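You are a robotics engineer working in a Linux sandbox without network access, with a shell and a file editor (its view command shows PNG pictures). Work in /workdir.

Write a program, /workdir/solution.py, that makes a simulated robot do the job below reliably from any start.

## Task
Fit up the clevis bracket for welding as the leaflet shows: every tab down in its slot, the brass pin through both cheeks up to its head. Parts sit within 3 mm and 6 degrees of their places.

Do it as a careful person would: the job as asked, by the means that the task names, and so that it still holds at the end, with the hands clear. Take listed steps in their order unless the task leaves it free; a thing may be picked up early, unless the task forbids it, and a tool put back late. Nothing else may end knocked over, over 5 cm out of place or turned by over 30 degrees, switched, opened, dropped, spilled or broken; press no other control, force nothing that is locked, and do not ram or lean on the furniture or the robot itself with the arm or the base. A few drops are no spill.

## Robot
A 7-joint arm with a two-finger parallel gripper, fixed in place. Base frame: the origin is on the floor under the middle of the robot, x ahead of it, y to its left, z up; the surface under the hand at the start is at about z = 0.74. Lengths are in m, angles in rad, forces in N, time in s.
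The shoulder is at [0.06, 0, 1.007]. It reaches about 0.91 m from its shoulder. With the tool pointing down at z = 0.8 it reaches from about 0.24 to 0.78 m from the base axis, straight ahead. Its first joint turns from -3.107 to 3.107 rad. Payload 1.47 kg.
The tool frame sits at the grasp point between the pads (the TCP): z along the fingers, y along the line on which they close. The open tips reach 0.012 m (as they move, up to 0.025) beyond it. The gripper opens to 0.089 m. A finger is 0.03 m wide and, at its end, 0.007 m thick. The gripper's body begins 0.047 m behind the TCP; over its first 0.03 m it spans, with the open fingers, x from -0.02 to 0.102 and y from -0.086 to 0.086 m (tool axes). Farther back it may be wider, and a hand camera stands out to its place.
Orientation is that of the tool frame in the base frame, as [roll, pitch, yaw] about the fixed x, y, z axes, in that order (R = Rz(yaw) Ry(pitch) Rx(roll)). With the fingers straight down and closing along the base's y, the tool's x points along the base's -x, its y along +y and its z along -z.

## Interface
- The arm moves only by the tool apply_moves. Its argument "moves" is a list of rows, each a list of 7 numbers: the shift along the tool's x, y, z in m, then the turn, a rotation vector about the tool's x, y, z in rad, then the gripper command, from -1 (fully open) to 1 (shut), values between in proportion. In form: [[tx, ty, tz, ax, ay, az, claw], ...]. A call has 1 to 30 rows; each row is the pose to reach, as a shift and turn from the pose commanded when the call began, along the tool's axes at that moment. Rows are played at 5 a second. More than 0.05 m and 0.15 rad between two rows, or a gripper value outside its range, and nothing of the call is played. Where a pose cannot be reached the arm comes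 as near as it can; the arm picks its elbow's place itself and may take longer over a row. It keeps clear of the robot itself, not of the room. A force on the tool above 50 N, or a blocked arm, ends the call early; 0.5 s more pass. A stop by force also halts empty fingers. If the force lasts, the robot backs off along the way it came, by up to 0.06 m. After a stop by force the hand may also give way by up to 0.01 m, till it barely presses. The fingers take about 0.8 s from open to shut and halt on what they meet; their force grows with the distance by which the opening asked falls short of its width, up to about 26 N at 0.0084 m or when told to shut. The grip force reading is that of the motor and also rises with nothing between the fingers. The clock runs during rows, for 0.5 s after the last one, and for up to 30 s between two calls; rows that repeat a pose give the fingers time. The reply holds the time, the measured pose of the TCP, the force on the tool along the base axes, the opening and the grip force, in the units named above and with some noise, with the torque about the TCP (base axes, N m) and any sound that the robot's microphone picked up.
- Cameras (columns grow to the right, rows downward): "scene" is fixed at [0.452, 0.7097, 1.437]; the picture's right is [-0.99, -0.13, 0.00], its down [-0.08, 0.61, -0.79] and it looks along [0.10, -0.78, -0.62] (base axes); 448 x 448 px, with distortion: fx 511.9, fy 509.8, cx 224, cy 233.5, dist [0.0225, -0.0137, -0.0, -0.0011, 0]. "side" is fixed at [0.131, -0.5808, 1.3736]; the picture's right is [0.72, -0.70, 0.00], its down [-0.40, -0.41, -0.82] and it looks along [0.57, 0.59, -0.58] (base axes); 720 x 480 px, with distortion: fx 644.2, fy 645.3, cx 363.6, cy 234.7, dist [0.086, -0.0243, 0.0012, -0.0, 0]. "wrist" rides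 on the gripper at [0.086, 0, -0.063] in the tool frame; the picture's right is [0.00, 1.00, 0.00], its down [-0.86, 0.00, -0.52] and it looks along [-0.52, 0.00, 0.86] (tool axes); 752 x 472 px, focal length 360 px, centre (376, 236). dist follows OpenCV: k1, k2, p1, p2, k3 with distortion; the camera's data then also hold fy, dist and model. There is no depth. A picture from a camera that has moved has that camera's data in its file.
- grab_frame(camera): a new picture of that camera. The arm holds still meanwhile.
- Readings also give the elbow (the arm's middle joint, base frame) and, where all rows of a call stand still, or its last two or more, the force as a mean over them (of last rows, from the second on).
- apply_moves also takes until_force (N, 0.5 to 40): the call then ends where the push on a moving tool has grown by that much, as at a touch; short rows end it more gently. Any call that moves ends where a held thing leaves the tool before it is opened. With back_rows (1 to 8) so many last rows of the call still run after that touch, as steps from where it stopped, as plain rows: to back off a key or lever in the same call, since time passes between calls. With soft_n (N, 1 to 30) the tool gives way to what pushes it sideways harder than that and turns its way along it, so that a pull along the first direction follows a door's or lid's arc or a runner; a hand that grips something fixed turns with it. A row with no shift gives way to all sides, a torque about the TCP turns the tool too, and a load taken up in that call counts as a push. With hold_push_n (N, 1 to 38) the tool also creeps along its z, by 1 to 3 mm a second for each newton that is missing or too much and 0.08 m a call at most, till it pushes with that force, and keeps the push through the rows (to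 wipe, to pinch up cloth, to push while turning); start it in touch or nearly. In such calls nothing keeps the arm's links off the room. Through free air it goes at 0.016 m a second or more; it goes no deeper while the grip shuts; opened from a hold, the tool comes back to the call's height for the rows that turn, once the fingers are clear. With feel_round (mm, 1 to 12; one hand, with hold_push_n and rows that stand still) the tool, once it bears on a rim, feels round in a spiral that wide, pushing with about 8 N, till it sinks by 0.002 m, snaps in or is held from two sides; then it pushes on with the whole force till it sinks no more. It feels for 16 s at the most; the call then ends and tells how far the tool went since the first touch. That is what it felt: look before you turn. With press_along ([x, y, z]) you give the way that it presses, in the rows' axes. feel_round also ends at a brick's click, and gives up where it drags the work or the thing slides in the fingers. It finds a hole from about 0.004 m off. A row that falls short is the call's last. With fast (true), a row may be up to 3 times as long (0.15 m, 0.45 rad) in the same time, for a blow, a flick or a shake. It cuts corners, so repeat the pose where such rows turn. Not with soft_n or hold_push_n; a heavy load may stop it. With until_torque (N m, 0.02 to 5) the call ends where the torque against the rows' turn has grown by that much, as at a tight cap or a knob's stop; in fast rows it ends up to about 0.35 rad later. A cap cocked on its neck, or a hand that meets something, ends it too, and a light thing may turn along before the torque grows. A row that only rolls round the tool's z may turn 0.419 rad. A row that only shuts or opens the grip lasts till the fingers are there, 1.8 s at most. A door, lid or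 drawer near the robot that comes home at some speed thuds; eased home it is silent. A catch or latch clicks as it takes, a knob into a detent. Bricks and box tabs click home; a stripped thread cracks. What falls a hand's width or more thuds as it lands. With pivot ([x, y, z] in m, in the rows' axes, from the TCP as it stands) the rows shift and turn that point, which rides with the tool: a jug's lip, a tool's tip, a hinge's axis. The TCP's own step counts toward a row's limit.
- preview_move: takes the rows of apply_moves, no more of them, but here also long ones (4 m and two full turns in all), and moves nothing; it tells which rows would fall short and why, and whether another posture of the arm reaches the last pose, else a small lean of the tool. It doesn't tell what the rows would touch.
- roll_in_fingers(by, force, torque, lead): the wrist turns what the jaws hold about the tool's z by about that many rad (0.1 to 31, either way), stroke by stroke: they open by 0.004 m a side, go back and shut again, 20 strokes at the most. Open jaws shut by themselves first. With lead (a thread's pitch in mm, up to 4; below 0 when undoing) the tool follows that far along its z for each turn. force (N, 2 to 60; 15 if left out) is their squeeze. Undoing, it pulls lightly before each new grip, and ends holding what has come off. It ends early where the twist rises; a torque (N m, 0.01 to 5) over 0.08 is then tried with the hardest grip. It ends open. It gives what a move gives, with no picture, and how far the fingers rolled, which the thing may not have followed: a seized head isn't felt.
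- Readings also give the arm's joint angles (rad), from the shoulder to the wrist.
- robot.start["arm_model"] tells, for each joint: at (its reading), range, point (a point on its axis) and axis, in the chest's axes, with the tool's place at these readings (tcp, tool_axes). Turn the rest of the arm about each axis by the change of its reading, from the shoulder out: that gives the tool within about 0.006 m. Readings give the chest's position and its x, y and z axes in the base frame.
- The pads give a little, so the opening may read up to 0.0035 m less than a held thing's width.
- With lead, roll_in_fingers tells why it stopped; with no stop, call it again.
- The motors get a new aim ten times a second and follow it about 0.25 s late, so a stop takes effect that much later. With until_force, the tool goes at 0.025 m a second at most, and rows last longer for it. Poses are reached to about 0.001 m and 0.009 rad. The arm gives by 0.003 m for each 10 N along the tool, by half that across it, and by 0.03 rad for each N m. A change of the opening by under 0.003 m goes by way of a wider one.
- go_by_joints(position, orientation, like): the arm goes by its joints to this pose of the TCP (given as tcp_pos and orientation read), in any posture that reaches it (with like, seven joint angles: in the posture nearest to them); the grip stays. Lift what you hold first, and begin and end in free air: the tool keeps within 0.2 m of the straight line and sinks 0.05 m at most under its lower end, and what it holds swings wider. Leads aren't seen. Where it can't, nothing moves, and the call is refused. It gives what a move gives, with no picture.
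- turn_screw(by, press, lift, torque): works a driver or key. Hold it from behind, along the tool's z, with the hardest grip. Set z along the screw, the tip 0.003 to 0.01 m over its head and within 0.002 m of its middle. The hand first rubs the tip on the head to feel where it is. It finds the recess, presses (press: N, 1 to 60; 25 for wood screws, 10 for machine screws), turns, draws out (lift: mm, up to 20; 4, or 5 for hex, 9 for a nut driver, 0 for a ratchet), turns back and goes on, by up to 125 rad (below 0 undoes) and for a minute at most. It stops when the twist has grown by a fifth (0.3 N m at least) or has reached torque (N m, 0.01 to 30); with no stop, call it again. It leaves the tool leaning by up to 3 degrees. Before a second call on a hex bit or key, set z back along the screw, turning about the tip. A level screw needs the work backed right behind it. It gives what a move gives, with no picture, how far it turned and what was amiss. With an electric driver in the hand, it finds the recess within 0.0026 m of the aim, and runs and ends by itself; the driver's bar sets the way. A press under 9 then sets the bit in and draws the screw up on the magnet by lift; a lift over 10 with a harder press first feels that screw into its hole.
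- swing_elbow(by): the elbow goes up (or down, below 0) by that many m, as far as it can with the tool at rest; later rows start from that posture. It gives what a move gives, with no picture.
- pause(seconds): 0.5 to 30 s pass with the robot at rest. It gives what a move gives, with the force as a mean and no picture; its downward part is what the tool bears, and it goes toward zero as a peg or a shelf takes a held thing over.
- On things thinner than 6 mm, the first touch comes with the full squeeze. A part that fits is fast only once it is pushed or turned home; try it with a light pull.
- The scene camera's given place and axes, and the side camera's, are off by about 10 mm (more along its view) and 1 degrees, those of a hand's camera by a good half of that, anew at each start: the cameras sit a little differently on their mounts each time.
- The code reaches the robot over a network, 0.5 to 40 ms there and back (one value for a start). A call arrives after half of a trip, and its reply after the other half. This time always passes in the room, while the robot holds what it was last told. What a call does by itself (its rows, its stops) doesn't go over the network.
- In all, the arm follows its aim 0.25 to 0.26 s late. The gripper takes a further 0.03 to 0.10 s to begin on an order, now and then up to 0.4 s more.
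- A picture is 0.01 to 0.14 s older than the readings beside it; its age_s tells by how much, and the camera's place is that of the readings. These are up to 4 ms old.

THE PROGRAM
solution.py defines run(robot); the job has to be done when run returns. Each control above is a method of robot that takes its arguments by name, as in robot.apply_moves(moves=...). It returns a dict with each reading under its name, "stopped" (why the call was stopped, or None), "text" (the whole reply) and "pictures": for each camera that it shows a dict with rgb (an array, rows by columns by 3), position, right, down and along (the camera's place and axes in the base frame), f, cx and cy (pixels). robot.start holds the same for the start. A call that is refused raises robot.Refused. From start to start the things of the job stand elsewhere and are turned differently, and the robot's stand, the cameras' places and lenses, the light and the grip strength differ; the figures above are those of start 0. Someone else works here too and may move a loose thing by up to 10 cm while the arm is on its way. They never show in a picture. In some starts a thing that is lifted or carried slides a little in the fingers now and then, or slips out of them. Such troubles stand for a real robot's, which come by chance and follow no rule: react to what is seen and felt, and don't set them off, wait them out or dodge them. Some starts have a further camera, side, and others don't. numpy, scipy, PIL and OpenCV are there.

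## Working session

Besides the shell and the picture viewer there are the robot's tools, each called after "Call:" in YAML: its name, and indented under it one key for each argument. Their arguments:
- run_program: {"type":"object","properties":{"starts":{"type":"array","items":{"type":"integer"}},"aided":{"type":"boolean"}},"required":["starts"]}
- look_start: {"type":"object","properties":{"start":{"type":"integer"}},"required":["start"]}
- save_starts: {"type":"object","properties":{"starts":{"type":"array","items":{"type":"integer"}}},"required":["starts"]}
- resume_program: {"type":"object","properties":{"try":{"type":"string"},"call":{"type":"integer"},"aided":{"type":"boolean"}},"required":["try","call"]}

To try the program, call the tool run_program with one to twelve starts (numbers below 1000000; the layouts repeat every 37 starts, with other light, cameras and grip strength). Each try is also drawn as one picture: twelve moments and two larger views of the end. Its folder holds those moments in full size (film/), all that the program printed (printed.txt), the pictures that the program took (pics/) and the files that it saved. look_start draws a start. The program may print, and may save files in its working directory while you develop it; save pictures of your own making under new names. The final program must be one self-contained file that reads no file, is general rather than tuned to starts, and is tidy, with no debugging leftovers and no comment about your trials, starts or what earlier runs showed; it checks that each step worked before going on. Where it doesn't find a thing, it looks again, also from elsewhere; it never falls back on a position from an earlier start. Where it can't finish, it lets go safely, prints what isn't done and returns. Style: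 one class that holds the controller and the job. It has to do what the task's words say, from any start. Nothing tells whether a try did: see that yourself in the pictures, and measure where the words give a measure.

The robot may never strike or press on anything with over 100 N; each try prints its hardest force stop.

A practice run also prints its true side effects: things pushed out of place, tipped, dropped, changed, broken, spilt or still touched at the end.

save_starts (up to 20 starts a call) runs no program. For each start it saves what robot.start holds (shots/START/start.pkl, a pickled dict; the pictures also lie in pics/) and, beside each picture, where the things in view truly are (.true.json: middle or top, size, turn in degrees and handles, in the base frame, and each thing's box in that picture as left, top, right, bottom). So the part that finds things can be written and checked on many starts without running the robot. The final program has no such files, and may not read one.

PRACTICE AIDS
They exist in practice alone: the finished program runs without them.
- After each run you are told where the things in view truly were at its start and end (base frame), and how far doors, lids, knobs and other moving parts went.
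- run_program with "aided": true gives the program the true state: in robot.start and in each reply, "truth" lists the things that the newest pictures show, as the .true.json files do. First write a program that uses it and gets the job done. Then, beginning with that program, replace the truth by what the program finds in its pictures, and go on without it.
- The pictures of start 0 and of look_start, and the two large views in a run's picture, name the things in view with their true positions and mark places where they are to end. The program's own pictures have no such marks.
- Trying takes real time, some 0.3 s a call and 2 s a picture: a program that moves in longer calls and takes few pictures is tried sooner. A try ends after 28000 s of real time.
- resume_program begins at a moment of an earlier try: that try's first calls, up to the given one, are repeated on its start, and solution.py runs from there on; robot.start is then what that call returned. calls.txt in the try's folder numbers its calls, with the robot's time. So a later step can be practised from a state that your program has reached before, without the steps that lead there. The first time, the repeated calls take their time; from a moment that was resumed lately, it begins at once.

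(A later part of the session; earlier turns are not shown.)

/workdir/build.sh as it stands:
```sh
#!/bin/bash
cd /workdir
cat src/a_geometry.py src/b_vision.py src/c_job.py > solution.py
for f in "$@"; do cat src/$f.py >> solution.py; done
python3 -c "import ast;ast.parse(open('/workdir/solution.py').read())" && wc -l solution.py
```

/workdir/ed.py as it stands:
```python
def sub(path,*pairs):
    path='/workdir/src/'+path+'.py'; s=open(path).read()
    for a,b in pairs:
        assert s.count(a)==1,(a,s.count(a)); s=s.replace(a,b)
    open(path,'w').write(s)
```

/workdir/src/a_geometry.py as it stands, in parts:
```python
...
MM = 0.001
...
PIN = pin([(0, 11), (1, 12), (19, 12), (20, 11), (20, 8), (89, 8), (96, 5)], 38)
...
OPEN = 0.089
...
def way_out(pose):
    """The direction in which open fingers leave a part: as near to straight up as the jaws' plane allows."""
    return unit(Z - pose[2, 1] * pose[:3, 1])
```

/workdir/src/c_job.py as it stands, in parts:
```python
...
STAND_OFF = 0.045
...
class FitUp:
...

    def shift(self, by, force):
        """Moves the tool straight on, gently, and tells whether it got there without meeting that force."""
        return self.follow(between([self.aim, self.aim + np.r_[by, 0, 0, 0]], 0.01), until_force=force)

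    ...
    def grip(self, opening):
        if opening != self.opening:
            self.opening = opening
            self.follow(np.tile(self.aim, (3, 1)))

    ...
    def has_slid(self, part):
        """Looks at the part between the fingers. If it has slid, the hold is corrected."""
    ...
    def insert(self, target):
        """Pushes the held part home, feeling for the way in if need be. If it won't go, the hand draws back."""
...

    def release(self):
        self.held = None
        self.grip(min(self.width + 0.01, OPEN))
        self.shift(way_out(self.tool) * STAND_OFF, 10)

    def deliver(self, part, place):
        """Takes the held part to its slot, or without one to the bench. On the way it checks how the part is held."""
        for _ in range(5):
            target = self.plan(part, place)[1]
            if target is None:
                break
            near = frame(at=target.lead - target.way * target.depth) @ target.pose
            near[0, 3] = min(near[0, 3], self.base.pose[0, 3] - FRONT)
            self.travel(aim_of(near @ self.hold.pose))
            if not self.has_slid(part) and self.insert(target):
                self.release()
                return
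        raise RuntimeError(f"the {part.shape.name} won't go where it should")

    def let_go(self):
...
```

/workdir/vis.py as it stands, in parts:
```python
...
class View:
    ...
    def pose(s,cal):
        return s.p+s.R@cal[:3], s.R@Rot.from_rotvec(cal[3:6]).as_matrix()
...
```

Call:
run_program:
  starts: [176,177,178,179,180,181,182,183,184,185,186,187]
  aided: true

```text
start 176: the program ran to its end; ended at 637 s after 330 calls; force stops 0; side effects: none; picture: runs/023_start176/film.png
truly, at the start (base frame, m): cheek plate middle [0.675, 0.393, 0.785], turned -90.0 degrees; cheek plate middle [0.675, 0.335, 0.785], turned -90.0 degrees; web plate middle [0.675, 0.279, 0.763], turned -90.0 degrees; gusset middle [0.729, -0.069, 0.765], turned 0.0 degrees; gusset middle [0.729, -0.123, 0.765], turned 0.0 degrees; gusset middle [0.729, -0.177, 0.765], turned 0.0 degrees; gusset middle [0.729, -0.231, 0.765], turned 0.0 degrees; alignment pin middle [0.63, -0.112, 0.766], turned -91.0 degrees; slotted base plate middle [0.675, 0.1, 0.753], turned -90.0 degrees
truly, at the end (base frame, m): cheek plate middle [0.675, 0.122, 0.791], turned -90.0 degrees; cheek plate middle [0.675, 0.078, 0.791], turned -90.0 degrees; web plate middle [0.675, 0.1, 0.769], turned -90.0 degrees; gusset middle [0.703, 0.145, 0.771], turned 90.0 degrees; gusset middle [0.647, 0.145, 0.771], turned 90.0 degrees; gusset middle [0.703, 0.056, 0.771], turned -90.0 degrees; gusset middle [0.647, 0.056, 0.771], turned -90.0 degrees; alignment pin middle [0.675, 0.102, 0.807], turned -180.0 degrees; slotted base plate middle [0.675, 0.1, 0.753], turned -90.0 degrees; leaflet middle [0.869, 0.087, 0.873], turned -93.0 degrees
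The bracket is fitted up.

start 177: the program ran to its end; ended at 1162 s after 606 calls; force stops 0; side effects: none; picture: runs/023_start177/film.png
truly, at the start (base frame, m): cheek plate middle [0.575, 0.343, 0.785], turned -90.0 degrees; cheek plate middle [0.575, 0.285, 0.785], turned -90.0 degrees; web plate middle [0.575, 0.229, 0.763], turned -90.0 degrees; gusset middle [0.629, -0.119, 0.765], turned 0.0 degrees; gusset middle [0.629, -0.173, 0.765], turned 0.0 degrees; gusset middle [0.629, -0.227, 0.765], turned 0.0 degrees; gusset middle [0.629, -0.281, 0.765], turned 0.0 degrees; alignment pin middle [0.53, -0.162, 0.766], turned -91.0 degrees; slotted base plate middle [0.575, 0.05, 0.753], turned -90.0 degrees
truly, at the end (base frame, m): cheek plate middle [0.575, 0.072, 0.791], turned -90.0 degrees; cheek plate middle [0.575, 0.028, 0.791], turned -90.0 degrees; web plate middle [0.575, 0.05, 0.769], turned -90.0 degrees; gusset middle [0.602, 0.094, 0.771], turned 90.0 degrees; gusset middle [0.547, 0.094, 0.771], turned 90.0 degrees; gusset middle [0.603, 0.005, 0.771], turned -90.0 degrees; gusset middle [0.547, 0.005, 0.771], turned -90.0 degrees; alignment pin middle [0.575, 0.051, 0.807], turned -173.0 degrees; slotted base plate middle [0.575, 0.05, 0.753], turned -90.0 degrees
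The bracket is fitted up.

start 178: the program ran to its end; ended at 720 s after 371 calls; force stops 0; side effects: none; picture: runs/023_start178/film.png
truly, at the start (base frame, m): cheek plate middle [0.675, 0.393, 0.785], turned -90.0 degrees; cheek plate middle [0.675, 0.335, 0.785], turned -90.0 degrees; web plate middle [0.675, 0.279, 0.763], turned -90.0 degrees; gusset middle [0.729, -0.069, 0.765], turned 0.0 degrees; gusset middle [0.729, -0.123, 0.765], turned 0.0 degrees; gusset middle [0.729, -0.177, 0.765], turned 0.0 degrees; gusset middle [0.729, -0.231, 0.765], turned 0.0 degrees; alignment pin middle [0.63, -0.112, 0.766], turned -91.0 degrees; slotted base plate middle [0.675, 0.1, 0.753], turned -90.0 degrees
truly, at the end (base frame, m): cheek plate middle [0.675, 0.122, 0.791], turned -90.0 degrees; cheek plate middle [0.675, 0.078, 0.791], turned -90.0 degrees; web plate middle [0.674, 0.1, 0.769], turned -90.0 degrees; gusset middle [0.703, 0.145, 0.771], turned 90.0 degrees; gusset middle [0.647, 0.144, 0.771], turned 90.0 degrees; gusset middle [0.703, 0.055, 0.771], turned -90.0 degrees; gusset middle [0.647, 0.055, 0.771], turned -90.0 degrees; alignment pin middle [0.675, 0.1, 0.807], turned -180.0 degrees; slotted base plate middle [0.675, 0.1, 0.753], turned -90.0 degrees
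The bracket is fitted up.

start 179: the program ran to its end; ended at 643 s after 334 calls; force stops 0; side effects: none; picture: runs/023_start179/film.png
truly, at the start (base frame, m): cheek plate middle [0.625, 0.293, 0.785], turned -90.0 degrees; cheek plate middle [0.625, 0.235, 0.785], turned -90.0 degrees; web plate middle [0.625, 0.179, 0.763], turned -90.0 degrees; gusset middle [0.679, -0.169, 0.765], turned 0.0 degrees; gusset middle [0.679, -0.223, 0.765], turned 0.0 degrees; gusset middle [0.679, -0.277, 0.765], turned 0.0 degrees; gusset middle [0.679, -0.331, 0.765], turned 0.0 degrees; alignment pin middle [0.58, -0.212, 0.766], turned -91.0 degrees; slotted base plate middle [0.625, 0.0, 0.753], turned -90.0 degrees
truly, at the end (base frame, m): cheek plate middle [0.625, 0.022, 0.791], turned -90.0 degrees; cheek plate middle [0.625, -0.022, 0.791], turned -90.0 degrees; web plate middle [0.625, 0.001, 0.769], turned 90.0 degrees; gusset middle [0.653, 0.045, 0.771], turned 90.0 degrees; gusset middle [0.597, 0.045, 0.771], turned 90.0 degrees; gusset middle [0.653, -0.044, 0.771], turned -90.0 degrees; gusset middle [0.596, -0.044, 0.771], turned -90.0 degrees; alignment pin middle [0.625, 0.002, 0.807], turned -3.0 degrees; slotted base plate middle [0.625, 0.0, 0.753], turned -90.0 degrees; leaflet middle [0.878, 0.132, 0.873], turned -82.0 degrees
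The bracket is fitted up.

start 180: the program ran to its end; ended at 784 s after 397 calls; force stops 0; side effects: none; picture: runs/023_start180/film.png
truly, at the start (base frame, m): cheek plate middle [0.675, 0.293, 0.785], turned -90.0 degrees; cheek plate middle [0.675, 0.235, 0.785], turned -90.0 degrees; web plate middle [0.675, 0.179, 0.763], turned -90.0 degrees; gusset middle [0.729, -0.169, 0.765], turned 0.0 degrees; gusset middle [0.729, -0.223, 0.765], turned 0.0 degrees; gusset middle [0.729, -0.277, 0.765], turned 0.0 degrees; gusset middle [0.729, -0.331, 0.765], turned 0.0 degrees; alignment pin middle [0.63, -0.212, 0.766], turned -91.0 degrees
truly, at the end (base frame, m): cheek plate middle [0.674, 0.021, 0.791], turned -90.0 degrees; cheek plate middle [0.674, -0.022, 0.791], turned -90.0 degrees; web plate middle [0.675, 0.0, 0.769], turned -90.0 degrees; gusset middle [0.703, 0.044, 0.771], turned 90.0 degrees; gusset middle [0.646, 0.044, 0.771], turned 90.0 degrees; gusset middle [0.703, -0.045, 0.771], turned -90.0 degrees; gusset middle [0.646, -0.045, 0.771], turned -90.0 degrees; alignment pin middle [0.674, 0.001, 0.807], turned 180.0 degrees; slotted base plate middle [0.674, -0.001, 0.753], turned -90.0 degrees
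The bracket is fitted up.

start 181: the program ran to its end; ended at 983 s after 519 calls; force stops 0; side effects: none; picture: runs/023_start181/film.png
truly, at the start (base frame, m): cheek plate middle [0.575, 0.343, 0.785], turned -90.0 degrees; cheek plate middle [0.575, 0.285, 0.785], turned -90.0 degrees; web plate middle [0.575, 0.229, 0.763], turned -90.0 degrees; gusset middle [0.629, -0.119, 0.765], turned 0.0 degrees; gusset middle [0.629, -0.173, 0.765], turned 0.0 degrees; gusset middle [0.629, -0.227, 0.765], turned 0.0 degrees; gusset middle [0.629, -0.281, 0.765], turned 0.0 degrees; alignment pin middle [0.53, -0.162, 0.766], turned -91.0 degrees; slotted base plate middle [0.575, 0.05, 0.753], turned -90.0 degrees
truly, at the end (base frame, m): cheek plate middle [0.575, 0.072, 0.791], turned -90.0 degrees; cheek plate middle [0.575, 0.028, 0.791], turned -90.0 degrees; web plate middle [0.575, 0.05, 0.769], turned -90.0 degrees; gusset middle [0.603, 0.095, 0.771], turned 90.0 degrees; gusset middle [0.547, 0.094, 0.771], turned 90.0 degrees; gusset middle [0.603, 0.005, 0.771], turned -90.0 degrees; gusset middle [0.547, 0.005, 0.771], turned -90.0 degrees; alignment pin middle [0.575, 0.05, 0.807], turned -180.0 degrees; slotted base plate middle [0.575, 0.05, 0.753], turned -90.0 degrees; leaflet middle [0.811, 0.179, 0.873], turned -101.0 degrees
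The bracket is fitted up.

start 182: the program ran to its end; ended at 631 s after 329 calls; force stops 0; side effects: none; picture: runs/023_start182/film.png
truly, at the start (base frame, m): cheek plate middle [0.575, 0.393, 0.785], turned -90.0 degrees; cheek plate middle [0.575, 0.335, 0.785], turned -90.0 degrees; web plate middle [0.575, 0.279, 0.763], turned -90.0 degrees; gusset middle [0.629, -0.069, 0.765], turned 0.0 degrees; gusset middle [0.629, -0.123, 0.765], turned 0.0 degrees; gusset middle [0.629, -0.177, 0.765], turned 0.0 degrees; gusset middle [0.629, -0.231, 0.765], turned 0.0 degrees; alignment pin middle [0.53, -0.112, 0.766], turned -91.0 degrees; slotted base plate middle [0.575, 0.1, 0.753], turned -90.0 degrees
truly, at the end (base frame, m): cheek plate middle [0.575, 0.122, 0.791], turned -90.0 degrees; cheek plate middle [0.575, 0.078, 0.791], turned -90.0 degrees; web plate middle [0.575, 0.1, 0.769], turned -90.0 degrees; gusset middle [0.603, 0.144, 0.771], turned 90.0 degrees; gusset middle [0.547, 0.145, 0.771], turned 90.0 degrees; gusset middle [0.603, 0.055, 0.771], turned -90.0 degrees; gusset middle [0.547, 0.055, 0.771], turned -90.0 degrees; alignment pin middle [0.575, 0.102, 0.807], turned -180.0 degrees; slotted base plate middle [0.575, 0.1, 0.753], turned -90.0 degrees; leaflet middle [0.783, 0.178, 0.873], turned -82.0 degrees
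The bracket is fitted up.

start 183: the program ran to its end; ended at 618 s after 318 calls; force stops 0; side effects: none; picture: runs/023_start183/film.png
truly, at the start (base frame, m): cheek plate middle [0.625, 0.393, 0.785], turned -90.0 degrees; cheek plate middle [0.625, 0.335, 0.785], turned -90.0 degrees; web plate middle [0.625, 0.279, 0.763], turned -90.0 degrees; gusset middle [0.679, -0.069, 0.765], turned 0.0 degrees; gusset middle [0.679, -0.123, 0.765], turned 0.0 degrees; gusset middle [0.679, -0.177, 0.765], turned 0.0 degrees; gusset middle [0.679, -0.231, 0.765], turned 0.0 degrees; alignment pin middle [0.58, -0.112, 0.766], turned -91.0 degrees; slotted base plate middle [0.625, 0.1, 0.753], turned -90.0 degrees
truly, at the end (base frame, m): cheek plate middle [0.625, 0.122, 0.791], turned -90.0 degrees; cheek plate middle [0.625, 0.078, 0.791], turned -90.0 degrees; web plate middle [0.625, 0.1, 0.769], turned -90.0 degrees; gusset middle [0.653, 0.145, 0.771], turned 90.0 degrees; gusset middle [0.597, 0.145, 0.771], turned 90.0 degrees; gusset middle [0.653, 0.056, 0.771], turned -90.0 degrees; gusset middle [0.597, 0.055, 0.771], turned -90.0 degrees; alignment pin middle [0.625, 0.102, 0.807], turned -179.0 degrees; slotted base plate middle [0.625, 0.1, 0.753], turned -90.0 degrees
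The bracket is fitted up.

start 184: the program ran to its end; ended at 678 s after 340 calls; force stops 0; side effects: none; picture: runs/023_start184/film.png
truly, at the start (base frame, m): cheek plate middle [0.625, 0.393, 0.785], turned -90.0 degrees; cheek plate middle [0.625, 0.335, 0.785], turned -90.0 degrees; web plate middle [0.625, 0.279, 0.763], turned -90.0 degrees; gusset middle [0.679, -0.069, 0.765], turned 0.0 degrees; gusset middle [0.679, -0.123, 0.765], turned 0.0 degrees; gusset middle [0.679, -0.177, 0.765], turned 0.0 degrees; gusset middle [0.679, -0.231, 0.765], turned 0.0 degrees; alignment pin middle [0.58, -0.112, 0.766], turned -91.0 degrees; slotted base plate middle [0.625, 0.1, 0.753], turned -90.0 degrees
truly, at the end (base frame, m): cheek plate middle [0.625, 0.122, 0.791], turned -90.0 degrees; cheek plate middle [0.625, 0.078, 0.791], turned -90.0 degrees; web plate middle [0.625, 0.1, 0.769], turned -90.0 degrees; gusset middle [0.653, 0.145, 0.771], turned 90.0 degrees; gusset middle [0.597, 0.145, 0.771], turned 90.0 degrees; gusset middle [0.653, 0.056, 0.771], turned -90.0 degrees; gusset middle [0.597, 0.056, 0.771], turned -90.0 degrees; alignment pin middle [0.625, 0.102, 0.807], turned 0.0 degrees; slotted base plate middle [0.625, 0.1, 0.753], turned -90.0 degrees; leaflet middle [0.884, 0.057, 0.873], turned -93.0 degrees
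The bracket is fitted up.

start 185: the program ran to its end; ended at 700 s after 373 calls; force stops 0; side effects: none; picture: runs/023_start185/film.png
truly, at the start (base frame, m): cheek plate middle [0.575, 0.293, 0.785], turned -90.0 degrees; cheek plate middle [0.575, 0.235, 0.785], turned -90.0 degrees; web plate middle [0.575, 0.179, 0.763], turned -90.0 degrees; gusset middle [0.629, -0.169, 0.765], turned 0.0 degrees; gusset middle [0.629, -0.223, 0.765], turned 0.0 degrees; gusset middle [0.629, -0.277, 0.765], turned 0.0 degrees; gusset middle [0.629, -0.331, 0.765], turned 0.0 degrees; alignment pin middle [0.53, -0.212, 0.766], turned -91.0 degrees
truly, at the end (base frame, m): cheek plate middle [0.575, 0.022, 0.791], turned -90.0 degrees; cheek plate middle [0.575, -0.022, 0.791], turned -90.0 degrees; web plate middle [0.575, 0.0, 0.769], turned -90.0 degrees; gusset middle [0.603, 0.045, 0.771], turned 90.0 degrees; gusset middle [0.547, 0.045, 0.771], turned 90.0 degrees; gusset middle [0.603, -0.044, 0.771], turned -90.0 degrees; gusset middle [0.547, -0.045, 0.771], turned -90.0 degrees; alignment pin middle [0.575, 0.002, 0.807], turned -1.0 degrees; slotted base plate middle [0.575, 0.0, 0.753], turned -90.0 degrees; leaflet middle [0.835, -0.098, 0.873], turned -109.0 degrees
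The bracket is fitted up.

start 186: the program ran to its end; ended at 639 s after 339 calls; force stops 0; side effects: none; picture: runs/023_start186/film.png
truly, at the start (base frame, m): cheek plate middle [0.625, 0.393, 0.785], turned -90.0 degrees; cheek plate middle [0.625, 0.335, 0.785], turned -90.0 degrees; web plate middle [0.625, 0.279, 0.763], turned -90.0 degrees; gusset middle [0.679, -0.069, 0.765], turned 0.0 degrees; gusset middle [0.679, -0.123, 0.765], turned 0.0 degrees; gusset middle [0.679, -0.177, 0.765], turned 0.0 degrees; gusset middle [0.679, -0.231, 0.765], turned 0.0 degrees; alignment pin middle [0.58, -0.112, 0.766], turned -91.0 degrees
truly, at the end (base frame, m): cheek plate middle [0.625, 0.122, 0.791], turned -90.0 degrees; cheek plate middle [0.625, 0.078, 0.791], turned -90.0 degrees; web plate middle [0.625, 0.1, 0.769], turned -90.0 degrees; gusset middle [0.653, 0.145, 0.771], turned 90.0 degrees; gusset middle [0.597, 0.145, 0.771], turned 90.0 degrees; gusset middle [0.653, 0.055, 0.771], turned -90.0 degrees; gusset middle [0.597, 0.055, 0.771], turned -90.0 degrees; alignment pin middle [0.625, 0.102, 0.807], turned -179.0 degrees; slotted base plate middle [0.625, 0.1, 0.753], turned -90.0 degrees
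The bracket is fitted up.

start 187: the program ran to its end; ended at 686 s after 354 calls; force stops 0; side effects: none; picture: runs/023_start187/film.png
truly, at the start (base frame, m): cheek plate middle [0.625, 0.343, 0.785], turned -90.0 degrees; cheek plate middle [0.625, 0.285, 0.785], turned -90.0 degrees; web plate middle [0.625, 0.229, 0.763], turned -90.0 degrees; gusset middle [0.679, -0.119, 0.765], turned 0.0 degrees; gusset middle [0.679, -0.173, 0.765], turned 0.0 degrees; gusset middle [0.679, -0.227, 0.765], turned 0.0 degrees; gusset middle [0.679, -0.281, 0.765], turned 0.0 degrees; alignment pin middle [0.58, -0.162, 0.766], turned -91.0 degrees; slotted base plate middle [0.625, 0.05, 0.753], turned -90.0 degrees
truly, at the end (base frame, m): cheek plate middle [0.625, 0.072, 0.791], turned -90.0 degrees; cheek plate middle [0.625, 0.028, 0.791], turned -90.0 degrees; web plate middle [0.625, 0.05, 0.769], turned -90.0 degrees; gusset middle [0.653, 0.095, 0.771], turned 90.0 degrees; gusset middle [0.597, 0.095, 0.771], turned 90.0 degrees; gusset middle [0.653, 0.005, 0.771], turned -90.0 degrees; gusset middle [0.597, 0.005, 0.771], turned -90.0 degrees; alignment pin middle [0.625, 0.052, 0.807], turned 180.0 degrees; slotted base plate middle [0.625, 0.05, 0.753], turned -90.0 degrees; leaflet middle [0.884, 0.003, 0.873], turned -92.0 degrees
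The bracket is fitted up.
```

```bash
cd /workdir; python3 summ.py 023 | cut -c1-1100
```

```text
023_start176 I I I I I I I I <The bracket is fitted up.> END 637.5 cpu 82.23769 | min presence [(0.71, 'gusset'), (0.71, 'web')] min fit [(0.13, 'cheek'), (0.25, 'cheek')] pin rel ['[-0.1 -7.6 49.1]']
023_start177 I I I feel I <Setback: the gusset slipped out of the fingers.> FIND gusset lost=True c195 [stage g w0.028 c25] [stage g w0.028 c25] <Setback: the gusset slipped out of the fingers.> FIND gusset lost=True c233 [stage g w0.036 c10] [stage g w0.036 c10] SLID pic 74 [-0.  0.4 -1.8] [ 0. -0. 0.] [stage g w0.036 c10] I <Setback: the gusset slipped out of the fingers.> FIND gusset lost=True c309 feel I <Setback: the gusset slipped out of the fingers.> FIND gusset lost=True c385 [stage g w0.043 c25] [stage g w0.043 c25] SLID pic 114 [ 0.1 -1.7 0.3] [ 0.1 -0. -0. ] [stage g w0.043 c25] I [stage g w0.036 c10] [stage g w0.036 c10] SLID pic 123 [ 0.3 -1. -1.7] [-0. -0. 0.] [stage g w0.036 c10] I feel I feel I I <The bracket is fitted up.> END 1162.1 cpu 127.566 | min presence [(0.6, 'web'), (0.73, 'gusset')] min fit [(0.11, 'cheek'), (0.26, 'web')] pin rel ['[ 0.  -8.7 48.5]']
023_start178 feel I feel I I I I feel I <Setback: the gusset slipped out of the fingers.> FIND gusset lost=True c270 I I <The bracket is fitted up.> END 720.2 cpu 83.22075 | min presence [(0.56, 'web'), (0.58, 'gusset')] min fit [(0.11, 'cheek'), (0.23, 'web')] pin rel ['[-0.  -9.3 48.9]']
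023_start179 I feel I I I I feel I feel I I <The bracket is fitted up.> END 642.5 cpu 78.34077 | min presence [(0.53, 'web'), (0.66, 'gusset')] min fit [(0.2, 'cheek'), (0.32, 'web')] pin rel ['[ 0.1 -7.9 49.3]']
023_start180 I I I I feel I I [stage g w0.006 c10] [stage g w0.006 c10] I <Setback: the gusset slipped out of the fingers.> FIND gusset lost=True c291 feel I SLID pic 99 [ 0.4 -0.8 -0.6] [-0.1 0.  2.2] SLID pic 100 [ 0.4 -0.5 -0.7] [-0.1 0.  1.5] I <The bracket is fitted up.> END 784.3 cpu 102.3648 | min presence [(0.7, 'pin'), (0.71, 'gusset')] min fit [(0.09, 'web'), (0.11, 'cheek')] pin rel ['[-0.6 -8.5 48.6]']
023_start181 I feel I I SLID pic 44 [ 0.2  0.7 -12.6] [ 0. 0. -0.] feel I I SLID pic 61 [-0.6 0.7 -5.5] [ 0. 0. -0.] feel I I <Setback: the gusset slipped out of the fingers.> FIND gusset lost=True c308 [stage g w0.043 c25] [stage g w0.043 c25] I [stage g w0.036 c10] [stage g w0.036 c10] <Setback: the gusset slipped out of the fingers.> FIND gusset lost=True c378 [stage g w0.036 c10] [stage g w0.036 c10] I I SLID pic 127 [0.5 0.8 0.7] [-0.2 -0.  0.8] I <The bracket is fitted up.> END 982.8 cpu 109.6635 | min presence [(0.52, 'gusset'), (0.65, 'pin')] min fit [(0.14, 'cheek'), (0.29, 'web')] pin rel ['[-0.2 -8.3 50. ]']
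023_start182 I feel I I I I I I I <The bracket is fitted up.> END 630.6 cpu 78.76178 | min presence [(0.74, 'web'), (0.75, 'gusset')] min fit [(0.17, 'cheek'), (0.32, 'web')] pin rel ['[ 0.2 -7.8 49.6]']
023_start183 I I I I I I I I <The bracket is fitted up.> END 618.4 cpu 78.00084 | min presence [(0.64, 'web'), (0.74, 'gusset')] min fit [(0.16, 'cheek'), (0.32, 'web')] pin rel ['[-0.1 -7.6 49.4]']
023_start184 feel I feel I I feel I feel I SLID pic 60 [-0.1 0.5 1.8] [0. 0. 0.] feel I feel I I <The bracket is fitted up.> END 677.9 cpu 79.90781 | min presence [(0.57, 'web'), (0.68, 'gusset')] min fit [(0.14, 'cheek'), (0.28, 'web')] pin rel ['[ 0.2 -7.6 49.3]']
023_start185 I I I <Setback: the gusset slipped out of the fingers.> FIND gusset lost=True c163 I I I I I <The bracket is fitted up.> END 700.4 cpu 88.57589 | min presence [(0.68, 'web'), (0.69, 'gusset')] min fit [(0.19, 'cheek'), (0.33, 'web')] pin rel ['[ 0.4 -7.9 49.2]']
023_start186 I I I I I I I I <The bracket is fitted up.> END 638.6 cpu 78.10143 | min presence [(0.6, 'gusset'), (0.62, 'gusset')] min fit [(0.14, 'cheek'), (0.29, 'web')] pin rel ['[ 0.2 -7.8 49. ]']
023_start187 SLID pic 20 [ 0.2 0.4 -9.5] [0. 0. 0.] I I <Setback: the cheek slipped out of the fingers.> FIND cheek lost=True c122 I I I I I I <The bracket is fitted up.> END 685.9 cpu 88.83470 | min presence [(0.63, 'web'), (0.65, 'gusset')] min fit [(0.11, 'cheek'), (0.3, 'web')] pin rel ['[-0.1 -7.6 49.1]']
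```

```bash
cd /workdir && for s in 178 181 176; do d=runs/023_start$s; echo == $s; awk '/PLAN pin/{c++} c>=2' $d/dbg.txt | grep -A12 'SLID False' | head -14 | cut -c1-200; done; cat t38.py
```

```text
== 178
   SLID False pic 90 [-0.  0.  0.] [-0.  0. -0.]
      truth [0.536, 0.009, 0.807] 40.0 91 est-true [-0.1  0.7 -1.2]
  c345 t672 n15 [ 0.676 -0.036  0.819  4.712  0.001  0.   ] e[-0.3  0.7 -0.4] w[ 4. -0. -2.] F[0.1, -0.3, -1.7] q[-0.2  0.1  0.9 -1.7] 0.0237 
  c346 t673 n2 [ 0.676 -0.024  0.819  4.712  0.001  0.   ] e[ 0.1  0.7 -0.8] w[ 2. -0. -2.] F[-0.2, -1.5, -1.3] q[-0.2  0.1  0.9 -1.7] 0.0237 until_force=8 
  c347 t674 n2 [ 0.676 -0.024  0.819  4.712  0.001  0.   ] e[ 0.7 -0.4 -0.9] w[ 4. -1. -3.] F[0.0, 0.2, -2.5] q[-0.2  0.1  0.9 -1.7] 0.0237 
  c348 t675 n2 [ 0.675 -0.024  0.819  4.712  0.001  0.   ] e[-0.2 -0.5 -0.9] w[ 4. -0. -2.] F[-0.2, -0.3, -1.3] q[-0.2  0.1  0.9 -1.7] 0.0237 
  c349 t676 n2 [ 0.676 -0.023  0.819  4.712  0.001  0.   ] e[ 0.2 -0.3 -0.5] w[ 4. -0. -2.] F[1.2, 0.0, -1.3] q[-0.2  0.1  0.9 -1.7] 0.0237 
  c350 t680 n9 [0.676 0.059 0.819 4.712 0.001 0.   ] e[ 0.  -0.1  0.1] w[-3.  2.  0.] F[-3.3, -1.7, -2.3] q[-0.1  0.1  0.9 -1.5] 0.0237 until_force=15 
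   INSERT True foot [-0.2  1.3  0.3]
  c351 t681 n3 [0.676 0.059 0.819 4.712 0.001 0.   ] e[0.9 0.5 0.9] w[-3.  2.  0.] F[0.1, -0.4, 0.4] q[-0.1  0.1  0.9 -1.5] 0.0338 
  c352 t684 n5 [0.676 0.059 0.864 4.712 0.001 0.   ] e[ 0.1  0.5 -0.3] w[-1.  2.  0.] F[0.5, 1.3, 1.4] q[-0.1  0.1  1.  -1.5] 0.0338 until_force=10 
FIND pin lost=False c352
  c353 t685 n5 [0.654 0.104 0.891 4.863 0.    0.   ] e[ 0.9  1.1 -0.4] w[-0.  2. -2.] F[0.1, 0.5, 0.0] q[-0.1  0.1  1.1 -1.6] 0.0338 
== 181
   SLID False pic 128 [0. 0. 0.] [-0.  0. -0.]
      truth [0.436, -0.042, 0.808] 147.0 91 est-true [-1.6  1.4 -1.7]
  c493 t937 n15 [ 0.575 -0.088  0.817  4.715  0.015  0.   ] e[ 0.4 -1.3  0.3] w[ 3. -2. -3.] F[0.0, -0.2, -1.9] q[ 0.3 -0.1  0.8 -1.7] 0.0235 
  c494 t938 n2 [ 0.575 -0.076  0.817  4.715  0.015  0.   ] e[0.2 0.3 0.2] w[ 1. -2. -3.] F[0.0, -0.1, -1.5] q[ 0.3 -0.1  0.8 -1.6] 0.0235 until_force=8 
  c495 t939 n2 [ 0.575 -0.076  0.817  4.715  0.015  0.   ] e[0.7 0.2 0.4] w[ 3. -2. -3.] F[0.4, -0.3, -1.6] q[ 0.3 -0.1  0.8 -1.6] 0.0235 
  c496 t940 n2 [ 0.574 -0.076  0.816  4.715  0.015  0.   ] e[0.7 1.  0.3] w[ 3. -2. -3.] F[0.3, -0.8, -1.3] q[ 0.3 -0.1  0.8 -1.6] 0.0235 
  c497 t941 n2 [ 0.574 -0.076  0.816  4.715  0.015  0.   ] e[ 0.5  0.3 -0.5] w[ 3. -2. -3.] F[-0.3, 0.1, -1.8] q[ 0.3 -0.1  0.8 -1.6] 0.0235 
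  c498 t945 n9 [0.574 0.006 0.816 4.715 0.015 0.   ] e[ 0.3 -0.6  0.6] w[ 3. -4. -5.] F[2.5, -0.5, 2.2] q[ 0.3 -0.1  0.7 -1.5] 0.0235 until_force=15 
   INSERT True foot [-0.1 -0.4  0.4]
  c499 t946 n3 [0.574 0.006 0.816 4.715 0.015 0.   ] e[-0.4 -0.  -0.7] w[ 1.  1. -2.] F[-0.3, 0.0, -0.5] q[ 0.3 -0.1  0.7 -1.5] 0.0341 
  c500 t948 n5 [0.574 0.006 0.861 4.715 0.015 0.   ] e[-0.   1.  -0.8] w[1. 0. 0.] F[-0.4, -0.1, 0.3] q[ 0.3 -0.1  0.9 -1.5] 0.0341 until_force=10 
FIND pin lost=False c500
  c501 t950 n5 [0.553 0.054 0.891 4.794 0.    0.   ] e[ 0.5  0.1 -0.4] w[-5.  1.  3.] F[-0.7, -0.5, -0.1] q[ 0.4 -0.1  0.9 -1.5] 0.0341 
== 176
   SLID False pic 79 [-0.  0.  0.] [-0.  0. -0.]
      truth [0.534, 0.009, 0.808] 176.0 90 est-true [-0.   1.9 -1.9]
  c307 t592 n15 [ 0.675 -0.038  0.819  4.712  0.    -0.   ] e[-0.5  0.5 -0.4] w[-2. -4. -2.] F[-0.4, -0.2, -1.9] q[-0.2  0.1  0.9 -1.7] 0.0235 
  c308 t593 n2 [ 0.675 -0.026  0.819  4.712  0.    -0.   ] e[-0.2 -0.   0.2] w[-2. -4. -2.] F[0.6, 0.0, -2.6] q[-0.2  0.1  0.9 -1.7] 0.0235 until_force=8 
  c309 t597 n9 [ 0.675  0.056  0.819  4.712  0.    -0.   ] e[-0.6  0.6  0.5] w[-4. -4. -2.] F[0.5, -0.9, -2.8] q[-0.1  0.1  0.9 -1.5] 0.0235 until_force=15 
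   INSERT True foot [-0.4  1.5  0.1]
  c310 t598 n3 [ 0.675  0.056  0.819  4.712  0.    -0.   ] e[-0.6  0.6  1.2] w[ 3.  2. -3.] F[0.2, -0.4, -0.3] q[-0.1  0.1  0.9 -1.5] 0.0338 
  c311 t601 n5 [ 0.675  0.056  0.864  4.712  0.    -0.   ] e[-0.2 -0.2  0.6] w[ 3.  2. -3.] F[0.3, 0.2, -0.2] q[-0.1  0.1  1.  -1.5] 0.0338 until_force=10 
FIND pin lost=False c311
  c312 t602 n5 [0.653 0.105 0.891 4.865 0.    0.   ] e[-0.9  1.3 -1.3] w[ 2.  1. -2.] F[-0.2, 0.3, 0.5] q[-0.1  0.1  1.1 -1.6] 0.0338 
  c313 t604 n3 [0.653 0.105 0.891 4.865 0.    0.   ] e[-0.8  1.2 -1.3] w[ 2.  1. -2.] F[0.7, 0.6, 0.4] q[-0.1  0.1  1.1 -1.6] 0.0887 
  c316 t611 n30 [0.557 0.133 0.891 1.723 0.    0.   ] e[0.  0.5 0.4] w[-1.  0. -1.] F[0.9, 0.0, 0.5] q[-0.6  0.2  0.9  1.6] 0.0887 
  c318 t613 n7 [0.657 0.078 0.891 1.723 0.    0.   ] e[1.5 0.1 1.1] w[-1.  0. -1.] F[-0.4, 0.2, 0.4] q[-0.6  0.3  1.1  1.4] 0.0887 
import re,glob,sys
for f in sorted(glob.glob('runs/0*/dbg.txt')):
    if f<'runs/'+sys.argv[1]: continue
    t=open(f).read()
    for m in re.finditer(r'\n  c\d+ t\d+ n(\d+) \[[^\n]*? e\[([^\n]*?)\] w[^\n]*F\[([^\n]*?)\][^\n]* 0.02\d+ ([^\n]*)\n   INSERT (\w+) foot \[(.*?)\]\n.*? e\[(.*?)\].*\n.*\nFIND pin(?:.*\n){1,9}?   found rel \[(.*?)\].*\n(.*truth \[(.*?)\].*est-true \[(.*?)\])?',t):
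        print(f[5:-8],'e',m[2],'F',m[3],m[4][:30],'foot',m[6],'| e after',m[7],'| rel',m[8],'| true',m[10],'d',m[11])
```

```bash
cd /workdir && for s in 178; do d=runs/023_start$s; echo == $s; grep -B3 -A14 -m1 'PLAN pin' $d/dbg.txt | cut -c1-180;  grep -A12 'FIND pin lost=False c352' $d/dbg.txt | grep -E 'found|truth|fit'; done; python3 t38.py 021 | cut -c1-190
```

```text
== 178
      fit pin 0.75 [ 630.8 -121.6  765. ] [89.8  0.   0.7] from first 1.3mm views [86, 87, 88]
   found rel [ -44.9 -221.7    7.8] [89.8  0.   0.7] cpu 2.8
      truth [0.63, -0.112, 0.766] -91.0 90 est-true [ 0.8  0.4 -1.2]
PLAN pin pick [ 0.631 -0.158  0.777  4.71  -0.012  0.   ] put [ 0.676  0.056  0.819  4.712  0.    -0.   ] width 0.024 cost 0.00 0 room 4.6 3.5 cpu 0.0
  c336 t656 n3 [ 0.614 -0.104  0.891  4.502  0.     0.   ] e[-0.6 -0.3  0. ] w[ 2. -2.  0.] F[-0.6, -0.3, -1.1] q[-0.2  0.1  1.  -1.6] 0.0398 
  c337 t658 n6 [ 0.631 -0.158  0.822  4.71  -0.012  0.   ] e[ 1.  -1.9 -0.5] w[ 1.  2. -1.] F[-0.7, -0.7, -0.3] q[-0.2  0.1  0.9 -1.9] 0.0398 
   presence pin 0.83 [89]
  c339 t659 n2 [ 0.63  -0.156  0.823  4.71  -0.012  0.   ] e[ 0.9 -1.2  0.2] w[ 1.  1. -1.] F[0.2, -0.3, -0.7] q[-0.2  0.1  0.9 -1.9] 0.0398 
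  c340 t662 n5 [ 0.63  -0.156  0.778  4.71  -0.012  0.   ] e[ 0.3  0.2 -0.7] w[ 1.  2. -1.] F[-0.1, 0.7, -0.2] q[-0.2  0.2  0.8 -1.9] 0.0398 until_force=10 
  c341 t663 n3 [ 0.63  -0.156  0.778  4.71  -0.012  0.   ] e[ 0.1  0.2 -0.5] w[ 1.  2. -1.] F[-1.1, -0.6, 0.9] q[-0.2  0.2  0.8 -1.9] 0.0237 
  c342 t665 n3 [ 0.63  -0.156  0.798  4.71  -0.012  0.   ] e[-0.1  0.2 -0.1] w[ 0.  2. -1.] F[-0.2, -0.3, -1.6] q[-0.2  0.1  0.8 -1.9] 0.0237 until_force=20 
   PICKED [1.6 0.  0.2] [-0.   0.   0.1]
PLAN pin pick [ 0.63  -0.156  0.798  4.709 -0.012  0.002] put [0.676 0.057 0.819 4.712 0.001 0.   ] width 0.024 cost 0.00 0 room 8.2 2.0 cpu 0.0
  c343 t668 n15 [ 0.536 -0.036  0.819  4.712  0.001  0.   ] e[ 0.1  0.6 -1. ] w[ 4. -2. -2.] F[-0.4, -0.2, -1.8] q[-0.2  0.1  0.7 -1.7] 0.0237 
   SLID False pic 90 [-0.  0.  0.] [-0.  0. -0.]
      truth [0.536, 0.009, 0.807] 40.0 91 est-true [-0.1  0.7 -1.2]
  c345 t672 n15 [ 0.676 -0.036  0.819  4.712  0.001  0.   ] e[-0.3  0.7 -0.4] w[ 4. -0. -2.] F[0.1, -0.3, -1.7] q[-0.2  0.1  0.9 -1.7] 0.0237 
  c346 t673 n2 [ 0.676 -0.024  0.819  4.712  0.001  0.   ] e[ 0.1  0.7 -0.8] w[ 2. -0. -2.] F[-0.2, -1.5, -1.3] q[-0.2  0.1  0.9 -1.7] 0.0237 until_force=8 
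      fit pin 0.67 [675.7  90.7 806.1] [90.5  0.  -0.8] from first 2.9mm views [91, 92, 93]
   found rel [-0.  -9.3 48.9] [90.5  0.  -0.8] cpu 2.5
      truth [0.675, 0.1, 0.807] -180.0 90 est-true [ 0.6  0.7 -0.7]
021_start10 e  0.7 -0.4 -0.  F 0.3, -0.6, -2.4 until_force=15  foot  0.6  1.4 -0.7 | e after  0.6 -0.2  0.2 | rel -0.  -7.8 49.2 | true 0.625, 0.152, 0.807 d -0.9 -0.1 -0.4
021_start11 e -0.5 -0.4 -0.5 F -2.1, -3.8, -2.0 until_force=15  foot  0.1  2.4 -0.2 | e after  0.4  1.1 -0.5 | rel  0.5 -9.5 49.2 | true 0.575, 0.0, 0.807 d 1.1 0.7 0.2
021_start13 e -0.1 -0.3 -0.3 F 1.2, 0.4, -0.3 until_force=15  foot  0.   1.2 -0.9 | e after -0.2 -0.5 -0.4 | rel -0.1 -8.1 49.4 | true 0.675, 0.102, 0.807 d -0.5 -0.4 -0.2
021_start14 e  0.1 -0.2 -0.  F -0.7, -0.9, -2.2 until_force=15  foot 0.4 1.2 0.2 | e after -0.3  0.   0.2 | rel -0.  -7.6 49.3 | true 0.575, 0.052, 0.807 d -0.4 -0.1 -0.4
021_start15 e -0.6 -0.4 -0.8 F 0.3, -1.0, -0.6 until_force=15  foot -0.2  1.5 -0.  | e after -0.7  0.5 -0.7 | rel -0.1 -8.  49.4 | true 0.625, 0.102, 0.807 d -0.3 -0.4 -0.3
021_start16 e  0.2 -0.2 -0.1 F 0.3, -0.4, -2.0 until_force=15  foot  0.2  0.6 -0.2 | e after  0.2 -0.2 -0.1 | rel  0.  -7.8 49.4 | true 0.575, 0.152, 0.807 d -0.2  1.2 -0.6
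021_start5 e -0.1 -0.5 -0.1 F 1.4, -0.5, -0.9 until_force=15  foot -0.5  1.9 -0.1 | e after 0.2 0.4 0.  | rel -0.2 -8.5 49.2 | true 0.675, 0.051, 0.807 d -0.  -0.4 -0.4
021_start6 e 1.  0.6 1.7 F 1.3, 0.3, -3.3 until_force=15  foot -0.3  0.8 -0.4 | e after 0.9 0.6 2.7 | rel  0.2 -7.9 49.1 | true 0.625, 0.102, 0.807 d  0.6 -0.4 -0.1
022_start120 e  1.  -0.1 -1.  F 0.2, -0.1, -3.3 until_force=15  foot -0.1  0.8 -0.3 | e after  1.  -0.2 -0.  | rel -0. -8. 49. | true 0.675, 0.001, 0.807 d -0.8  1.1 -0.8
022_start121 e  0.4 -0.2 -0.  F -0.7, -0.3, -2.0 until_force=15  foot  0.6  0.8 -0.  | e after -0.  -0.3  0.5 | rel  0.2 -8.1 49.3 | true 0.625, 0.152, 0.807 d  0.2 -1.2 -1. 
022_start122 e -0.  1. -1. F 0.0, -0.7, -0.5 until_force=15  foot -0.2  1.6 -0.6 | e after -0.   1.1 -1.  | rel  0.1 -7.9 49.1 | true 0.575, 0.002, 0.807 d -0.5  0.1 -0.5
022_start123 e  0.1 -0.   1.  F 1.8, -1.2, -3.7 until_force=15  foot -0.4  0.9  1.  | e after -0.   0.1  1.  | rel  0.1 -7.9 49.1 | true 0.625, 0.002, 0.807 d  0.1  0.9 -0.5
022_start124 e -0.3  1.  -0.3 F -1.5, -0.3, -2.8 until_force=15  foot  0.3  1.1 -0.  | e after 0.1 0.9 0.2 | rel  0.6 -7.4 49.4 | true 0.676, 0.102, 0.807 d  0.4  0.7 -0.6
022_start131 e  0.3 -0.2  0.1 F -0.9, -0.5, -1.5 until_force=15  foot  0.3  1.  -0.1 | e after  0.3 -0.2  0.  | rel -0.1 -8.1 49.3 | true 0.625, 0.002, 0.807 d -0.6 -0.8 -0.4
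022_start132 e -0.7 -0.3  0.1 F 1.2, -0.9, -2.5 until_force=15  foot -0.9  1.5  0.5 | e after -0.8 -0.4 -0.  | rel -0.4 -7.7 49.  | true 0.625, 0.002, 0.807 d  0.4  0.4 -0.7
022_start133 e -0.3 -1.   0.3 F -1.9, -0.7, 0.6 until_force=15  foot -0.5  0.6  0.3 | e after  0.1 -0.6 -0.4 | rel  0.  -8.  49.5 | true 0.575, 0.102, 0.807 d  0.8  0.7 -0.6
022_start134 e -0.2 -0.2  0.4 F -0.1, 0.3, -2.1 until_force=15  foot -0.4  0.8  0.2 | e after -0.2 -0.5  0.9 | rel -0.1 -7.3 49.3 | true 0.675, 0.002, 0.807 d -0.6 -0.1 -0.6
022_start135 e -0.1 -0.7  0.3 F -1.4, -0.1, -0.2 until_force=15  foot -0.7  0.5 -0.2 | e after -0.1 -0.6  0.2 | rel  0.3 -8.2 49.2 | true 0.625, 0.052, 0.807 d  1.   0.3 -0.7
022_start137 e -0.  -0.2  0.6 F 0.0, -0.4, -3.2 until_force=15  foot 0.8 1.2 0.4 | e after -0.3  0.   0.5 | rel  0.3 -7.6 49.3 | true 0.625, 0.052, 0.807 d -0.3 -0.2 -0.4
022_start138 e -0.3  1.  -0.7 F -1.1, -1.0, -1.0 until_force=15  foot -0.4  2.9 -0.8 | e after  0.5  1.  -1.  | rel -0.3 -7.6 49.3 | true 0.575, 0.102, 0.807 d  0.6  0.6 -0.4
023_start176 e -0.6  0.6  0.5 F 0.5, -0.9, -2.8 until_force=15  foot -0.4  1.5  0.1 | e after -0.6  0.6  1.2 | rel -0.1 -7.6 49.1 | true 0.675, 0.102, 0.807 d -0.1  1.3 -0.9
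023_start177 e -0.5 -0.4 -0.2 F -2.7, -1.0, -1.7 until_force=15  foot -0.5  0.4 -0.1 | e after  0.8 -0.3  0.2 | rel  0.  -8.7 48.5 | true 0.575, 0.051, 0.807 d  1.  -0.  -1.1
023_start178 e  0.  -0.1  0.1 F -3.3, -1.7, -2.3 until_force=15  foot -0.2  1.3  0.3 | e after 0.9 0.5 0.9 | rel -0.  -9.3 48.9 | true 0.675, 0.1, 0.807 d  0.6  0.7 -0.7
023_start179 e  0.1 -0.2 -0.2 F 0.0, 0.0, -1.4 until_force=15  foot 0.5 0.9 0.3 | e after  0.1 -0.5 -0.2 | rel  0.1 -7.9 49.3 | true 0.625, 0.002, 0.807 d -0.2 -0.9 -0.1
023_start180 e -0.5  1.3  0.4 F 2.1, -0.3, -3.4 until_force=15  foot -0.5  1.9 -0.  | e after -1.4  0.9  0.1 | rel -0.6 -8.5 48.6 | true 0.674, 0.001, 0.807 d  1.   0.2 -1.2
023_start181 e  0.3 -0.6  0.6 F 2.5, -0.5, 2.2 until_force=15  foot -0.1 -0.4  0.4 | e after -0.4 -0.  -0.7 | rel -0.2 -8.3 50.  | true 0.575, 0.05, 0.807 d -0.8  1.9  0. 
023_start182 e -0.2 -0.4 -0.  F 0.2, -1.0, -1.8 until_force=15  foot 0.2 1.1 0.6 | e after -0.3 -0.6 -0.1 | rel  0.2 -7.8 49.6 | true 0.575, 0.102, 0.807 d -0.2 -0.5 -0.6
023_start183 e  0.3  0.2 -0.3 F -0.2, -0.1, -1.6 until_force=15  foot  0.   1.4 -0.3 | e after -0.   0.1 -0.2 | rel -0.1 -7.6 49.4 | true 0.625, 0.102, 0.807 d -0.3  0.8 -0.4
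023_start184 e -0.5  0.1  0.5 F -0.8, 0.2, -2.3 until_force=15  foot -0.7  0.6  0.4 | e after -0.5  0.   0.4 | rel  0.2 -7.6 49.3 | true 0.625, 0.102, 0.807 d  1.4  0.7 -0.2
023_start185 e 0.8 0.3 0.3 F -1.0, 0.3, -2.6 until_force=15  foot 0.7 0.6 0.  | e after 0.8 0.2 0.2 | rel  0.4 -7.9 49.2 | true 0.575, 0.002, 0.807 d -0.   1.  -0.5
023_start186 e  0.8  0.3 -0.1 F -0.1, 0.4, -0.6 until_force=15  foot  0.7  1.1 -0.6 | e after  0.8  0.1 -0.2 | rel  0.2 -7.8 49.  | true 0.625, 0.102, 0.807 d -0.4  0.2 -0.4
023_start187 e  0.4 -0.1  0.1 F -0.6, -0.9, -2.9 until_force=15  foot 0.2 1.3 0.3 | e after  0.4 -0.2  0.1 | rel -0.1 -7.6 49.1 | true 0.625, 0.052, 0.807 d -0.7  0.9 -0.4
```

```bash
cd /workdir && cat > /tmp/e3.py <<'E'
import sys; sys.path.insert(0,'/workdir')
from ed import sub
sub('c_job',
("""    def shift(self, by, force):
""","""    def shift(self, by, force, step=0.01):
"""),
("""np.r_[by, 0, 0, 0]], 0.01), until_force=force)""","""np.r_[by, 0, 0, 0]], step), until_force=force)"""),
("""    def release(self):
        self.held = None
        self.grip(min(self.width + 0.01, OPEN))
        self.shift(way_out(self.tool) * STAND_OFF, 10)
""","""    def loosen(self):
        self.held = None
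        self.grip(min(self.width + 0.01, OPEN))

    def release(self):
        self.loosen()
        self.shift(way_out(self.tool) * STAND_OFF, 10)

    def ease_home(self, way):
        \"\"\"Lets go of the pin, and eases it in up to its head with the side of the shut fingers.\"\"\"
        self.loosen()
        if self.shift(-way * (self.hold.pose[0, 3] - PIN.corners[:, 0].min() + 0.022), 10):
            self.grip(0)
            self.shift(way * 0.015, 4, step=MM)
            self.shift(-way * 0.006, 20, step=MM)
"""),
("""            if not self.has_slid(part) and self.insert(target):
                self.release()
""","""            if not self.has_slid(part) and self.insert(target):
                if part.shape is PIN and target.cost == 0:
                    self.ease_home(target.way)
                self.release()
"""))
E
python3 /tmp/e3.py; ./build.sh z_dev
```

```text
1302 solution.py
```

Call:
run_program:
  starts: [178,11,133,134]
  aided: true

```text
start 178: the program ran to its end; ended at 1434 s after 742 calls; force stops 0; side effects: none; picture: runs/024_start178/film.png
truly, at the start (base frame, m): cheek plate middle [0.675, 0.393, 0.785], turned -90.0 degrees; cheek plate middle [0.675, 0.335, 0.785], turned -90.0 degrees; web plate middle [0.675, 0.279, 0.763], turned -90.0 degrees; gusset middle [0.729, -0.069, 0.765], turned 0.0 degrees; gusset middle [0.729, -0.123, 0.765], turned 0.0 degrees; gusset middle [0.729, -0.177, 0.765], turned 0.0 degrees; gusset middle [0.729, -0.231, 0.765], turned 0.0 degrees; alignment pin middle [0.63, -0.112, 0.766], turned -91.0 degrees; slotted base plate middle [0.675, 0.1, 0.753], turned -90.0 degrees
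truly, at the end (base frame, m): cheek plate middle [0.675, 0.121, 0.791], turned -90.0 degrees; cheek plate middle [0.675, 0.078, 0.791], turned -90.0 degrees; web plate middle [0.675, 0.1, 0.769], turned -90.0 degrees; gusset middle [0.703, 0.144, 0.771], turned 90.0 degrees; gusset middle [0.647, 0.144, 0.771], turned 90.0 degrees; gusset middle [0.703, 0.055, 0.771], turned -90.0 degrees; gusset middle [0.647, 0.055, 0.771], turned -90.0 degrees; alignment pin middle [0.675, 0.102, 0.807], turned 0.0 degrees; slotted base plate middle [0.675, 0.099, 0.753], turned -90.0 degrees
The bracket is fitted up.

start 11: the program ran to its end; ended at 649 s after 345 calls; force stops 0; side effects: none; picture: runs/024_start11/film.png
truly, at the start (base frame, m): cheek plate middle [0.575, 0.293, 0.785], turned -90.0 degrees; cheek plate middle [0.575, 0.235, 0.785], turned -90.0 degrees; web plate middle [0.575, 0.179, 0.763], turned -90.0 degrees; gusset middle [0.629, -0.169, 0.765], turned 0.0 degrees; gusset middle [0.629, -0.223, 0.765], turned 0.0 degrees; gusset middle [0.629, -0.277, 0.765], turned 0.0 degrees; gusset middle [0.629, -0.331, 0.765], turned 0.0 degrees; alignment pin middle [0.53, -0.212, 0.766], turned -91.0 degrees; slotted base plate middle [0.575, 0.0, 0.753], turned -90.0 degrees
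truly, at the end (base frame, m): cheek plate middle [0.575, 0.022, 0.791], turned -90.0 degrees; cheek plate middle [0.575, -0.022, 0.791], turned -90.0 degrees; web plate middle [0.575, 0.0, 0.769], turned -90.0 degrees; gusset middle [0.603, 0.045, 0.771], turned 90.0 degrees; gusset middle [0.547, 0.045, 0.771], turned 90.0 degrees; gusset middle [0.603, -0.045, 0.771], turned -90.0 degrees; gusset middle [0.547, -0.045, 0.771], turned -90.0 degrees; alignment pin middle [0.575, 0.002, 0.807], turned 0.0 degrees; slotted base plate middle [0.575, 0.0, 0.753], turned -90.0 degrees; leaflet middle [0.81, -0.012, 0.873], turned -76.0 degrees
The bracket is fitted up.

start 133: the program ran to its end; ended at 1322 s after 684 calls; force stops 0; side effects: none; picture: runs/024_start133/film.png
truly, at the start (base frame, m): cheek plate middle [0.575, 0.393, 0.785], turned -90.0 degrees; cheek plate middle [0.575, 0.335, 0.785], turned -90.0 degrees; web plate middle [0.575, 0.279, 0.763], turned -90.0 degrees; gusset middle [0.629, -0.069, 0.765], turned 0.0 degrees; gusset middle [0.629, -0.123, 0.765], turned 0.0 degrees; gusset middle [0.629, -0.177, 0.765], turned 0.0 degrees; gusset middle [0.629, -0.231, 0.765], turned 0.0 degrees; alignment pin middle [0.53, -0.112, 0.766], turned -91.0 degrees; slotted base plate middle [0.575, 0.1, 0.753], turned -90.0 degrees
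truly, at the end (base frame, m): cheek plate middle [0.576, 0.123, 0.791], turned -90.0 degrees; cheek plate middle [0.576, 0.079, 0.791], turned -90.0 degrees; web plate middle [0.576, 0.101, 0.769], turned -90.0 degrees; gusset middle [0.604, 0.145, 0.771], turned 90.0 degrees; gusset middle [0.547, 0.145, 0.771], turned 90.0 degrees; gusset middle [0.603, 0.056, 0.771], turned -89.0 degrees; gusset middle [0.547, 0.056, 0.771], turned -90.0 degrees; alignment pin middle [0.576, 0.103, 0.807], turned 0.0 degrees; slotted base plate middle [0.576, 0.1, 0.753], turned -90.0 degrees
The bracket is fitted up.

start 134: the program ran to its end; ended at 1478 s after 768 calls; force stops 0; side effects: none; picture: runs/024_start134/film.png
truly, at the start (base frame, m): cheek plate middle [0.675, 0.293, 0.785], turned -90.0 degrees; cheek plate middle [0.675, 0.235, 0.785], turned -90.0 degrees; web plate middle [0.675, 0.179, 0.763], turned -90.0 degrees; gusset middle [0.729, -0.169, 0.765], turned 0.0 degrees; gusset middle [0.729, -0.223, 0.765], turned 0.0 degrees; gusset middle [0.729, -0.277, 0.765], turned 0.0 degrees; gusset middle [0.729, -0.331, 0.765], turned 0.0 degrees; alignment pin middle [0.63, -0.212, 0.766], turned -91.0 degrees; slotted base plate middle [0.675, 0.0, 0.753], turned -90.0 degrees
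truly, at the end (base frame, m): cheek plate middle [0.675, 0.021, 0.791], turned -90.0 degrees; cheek plate middle [0.674, -0.022, 0.791], turned -90.0 degrees; web plate middle [0.674, 0.0, 0.769], turned 90.0 degrees; gusset middle [0.702, 0.044, 0.771], turned 90.0 degrees; gusset middle [0.647, 0.044, 0.771], turned 90.0 degrees; gusset middle [0.703, -0.046, 0.771], turned -90.0 degrees; gusset middle [0.647, -0.046, 0.771], turned -90.0 degrees; alignment pin middle [0.675, 0.002, 0.807], turned -17.0 degrees; slotted base plate middle [0.675, -0.001, 0.753], turned -90.0 degrees
The bracket is fitted up.
```

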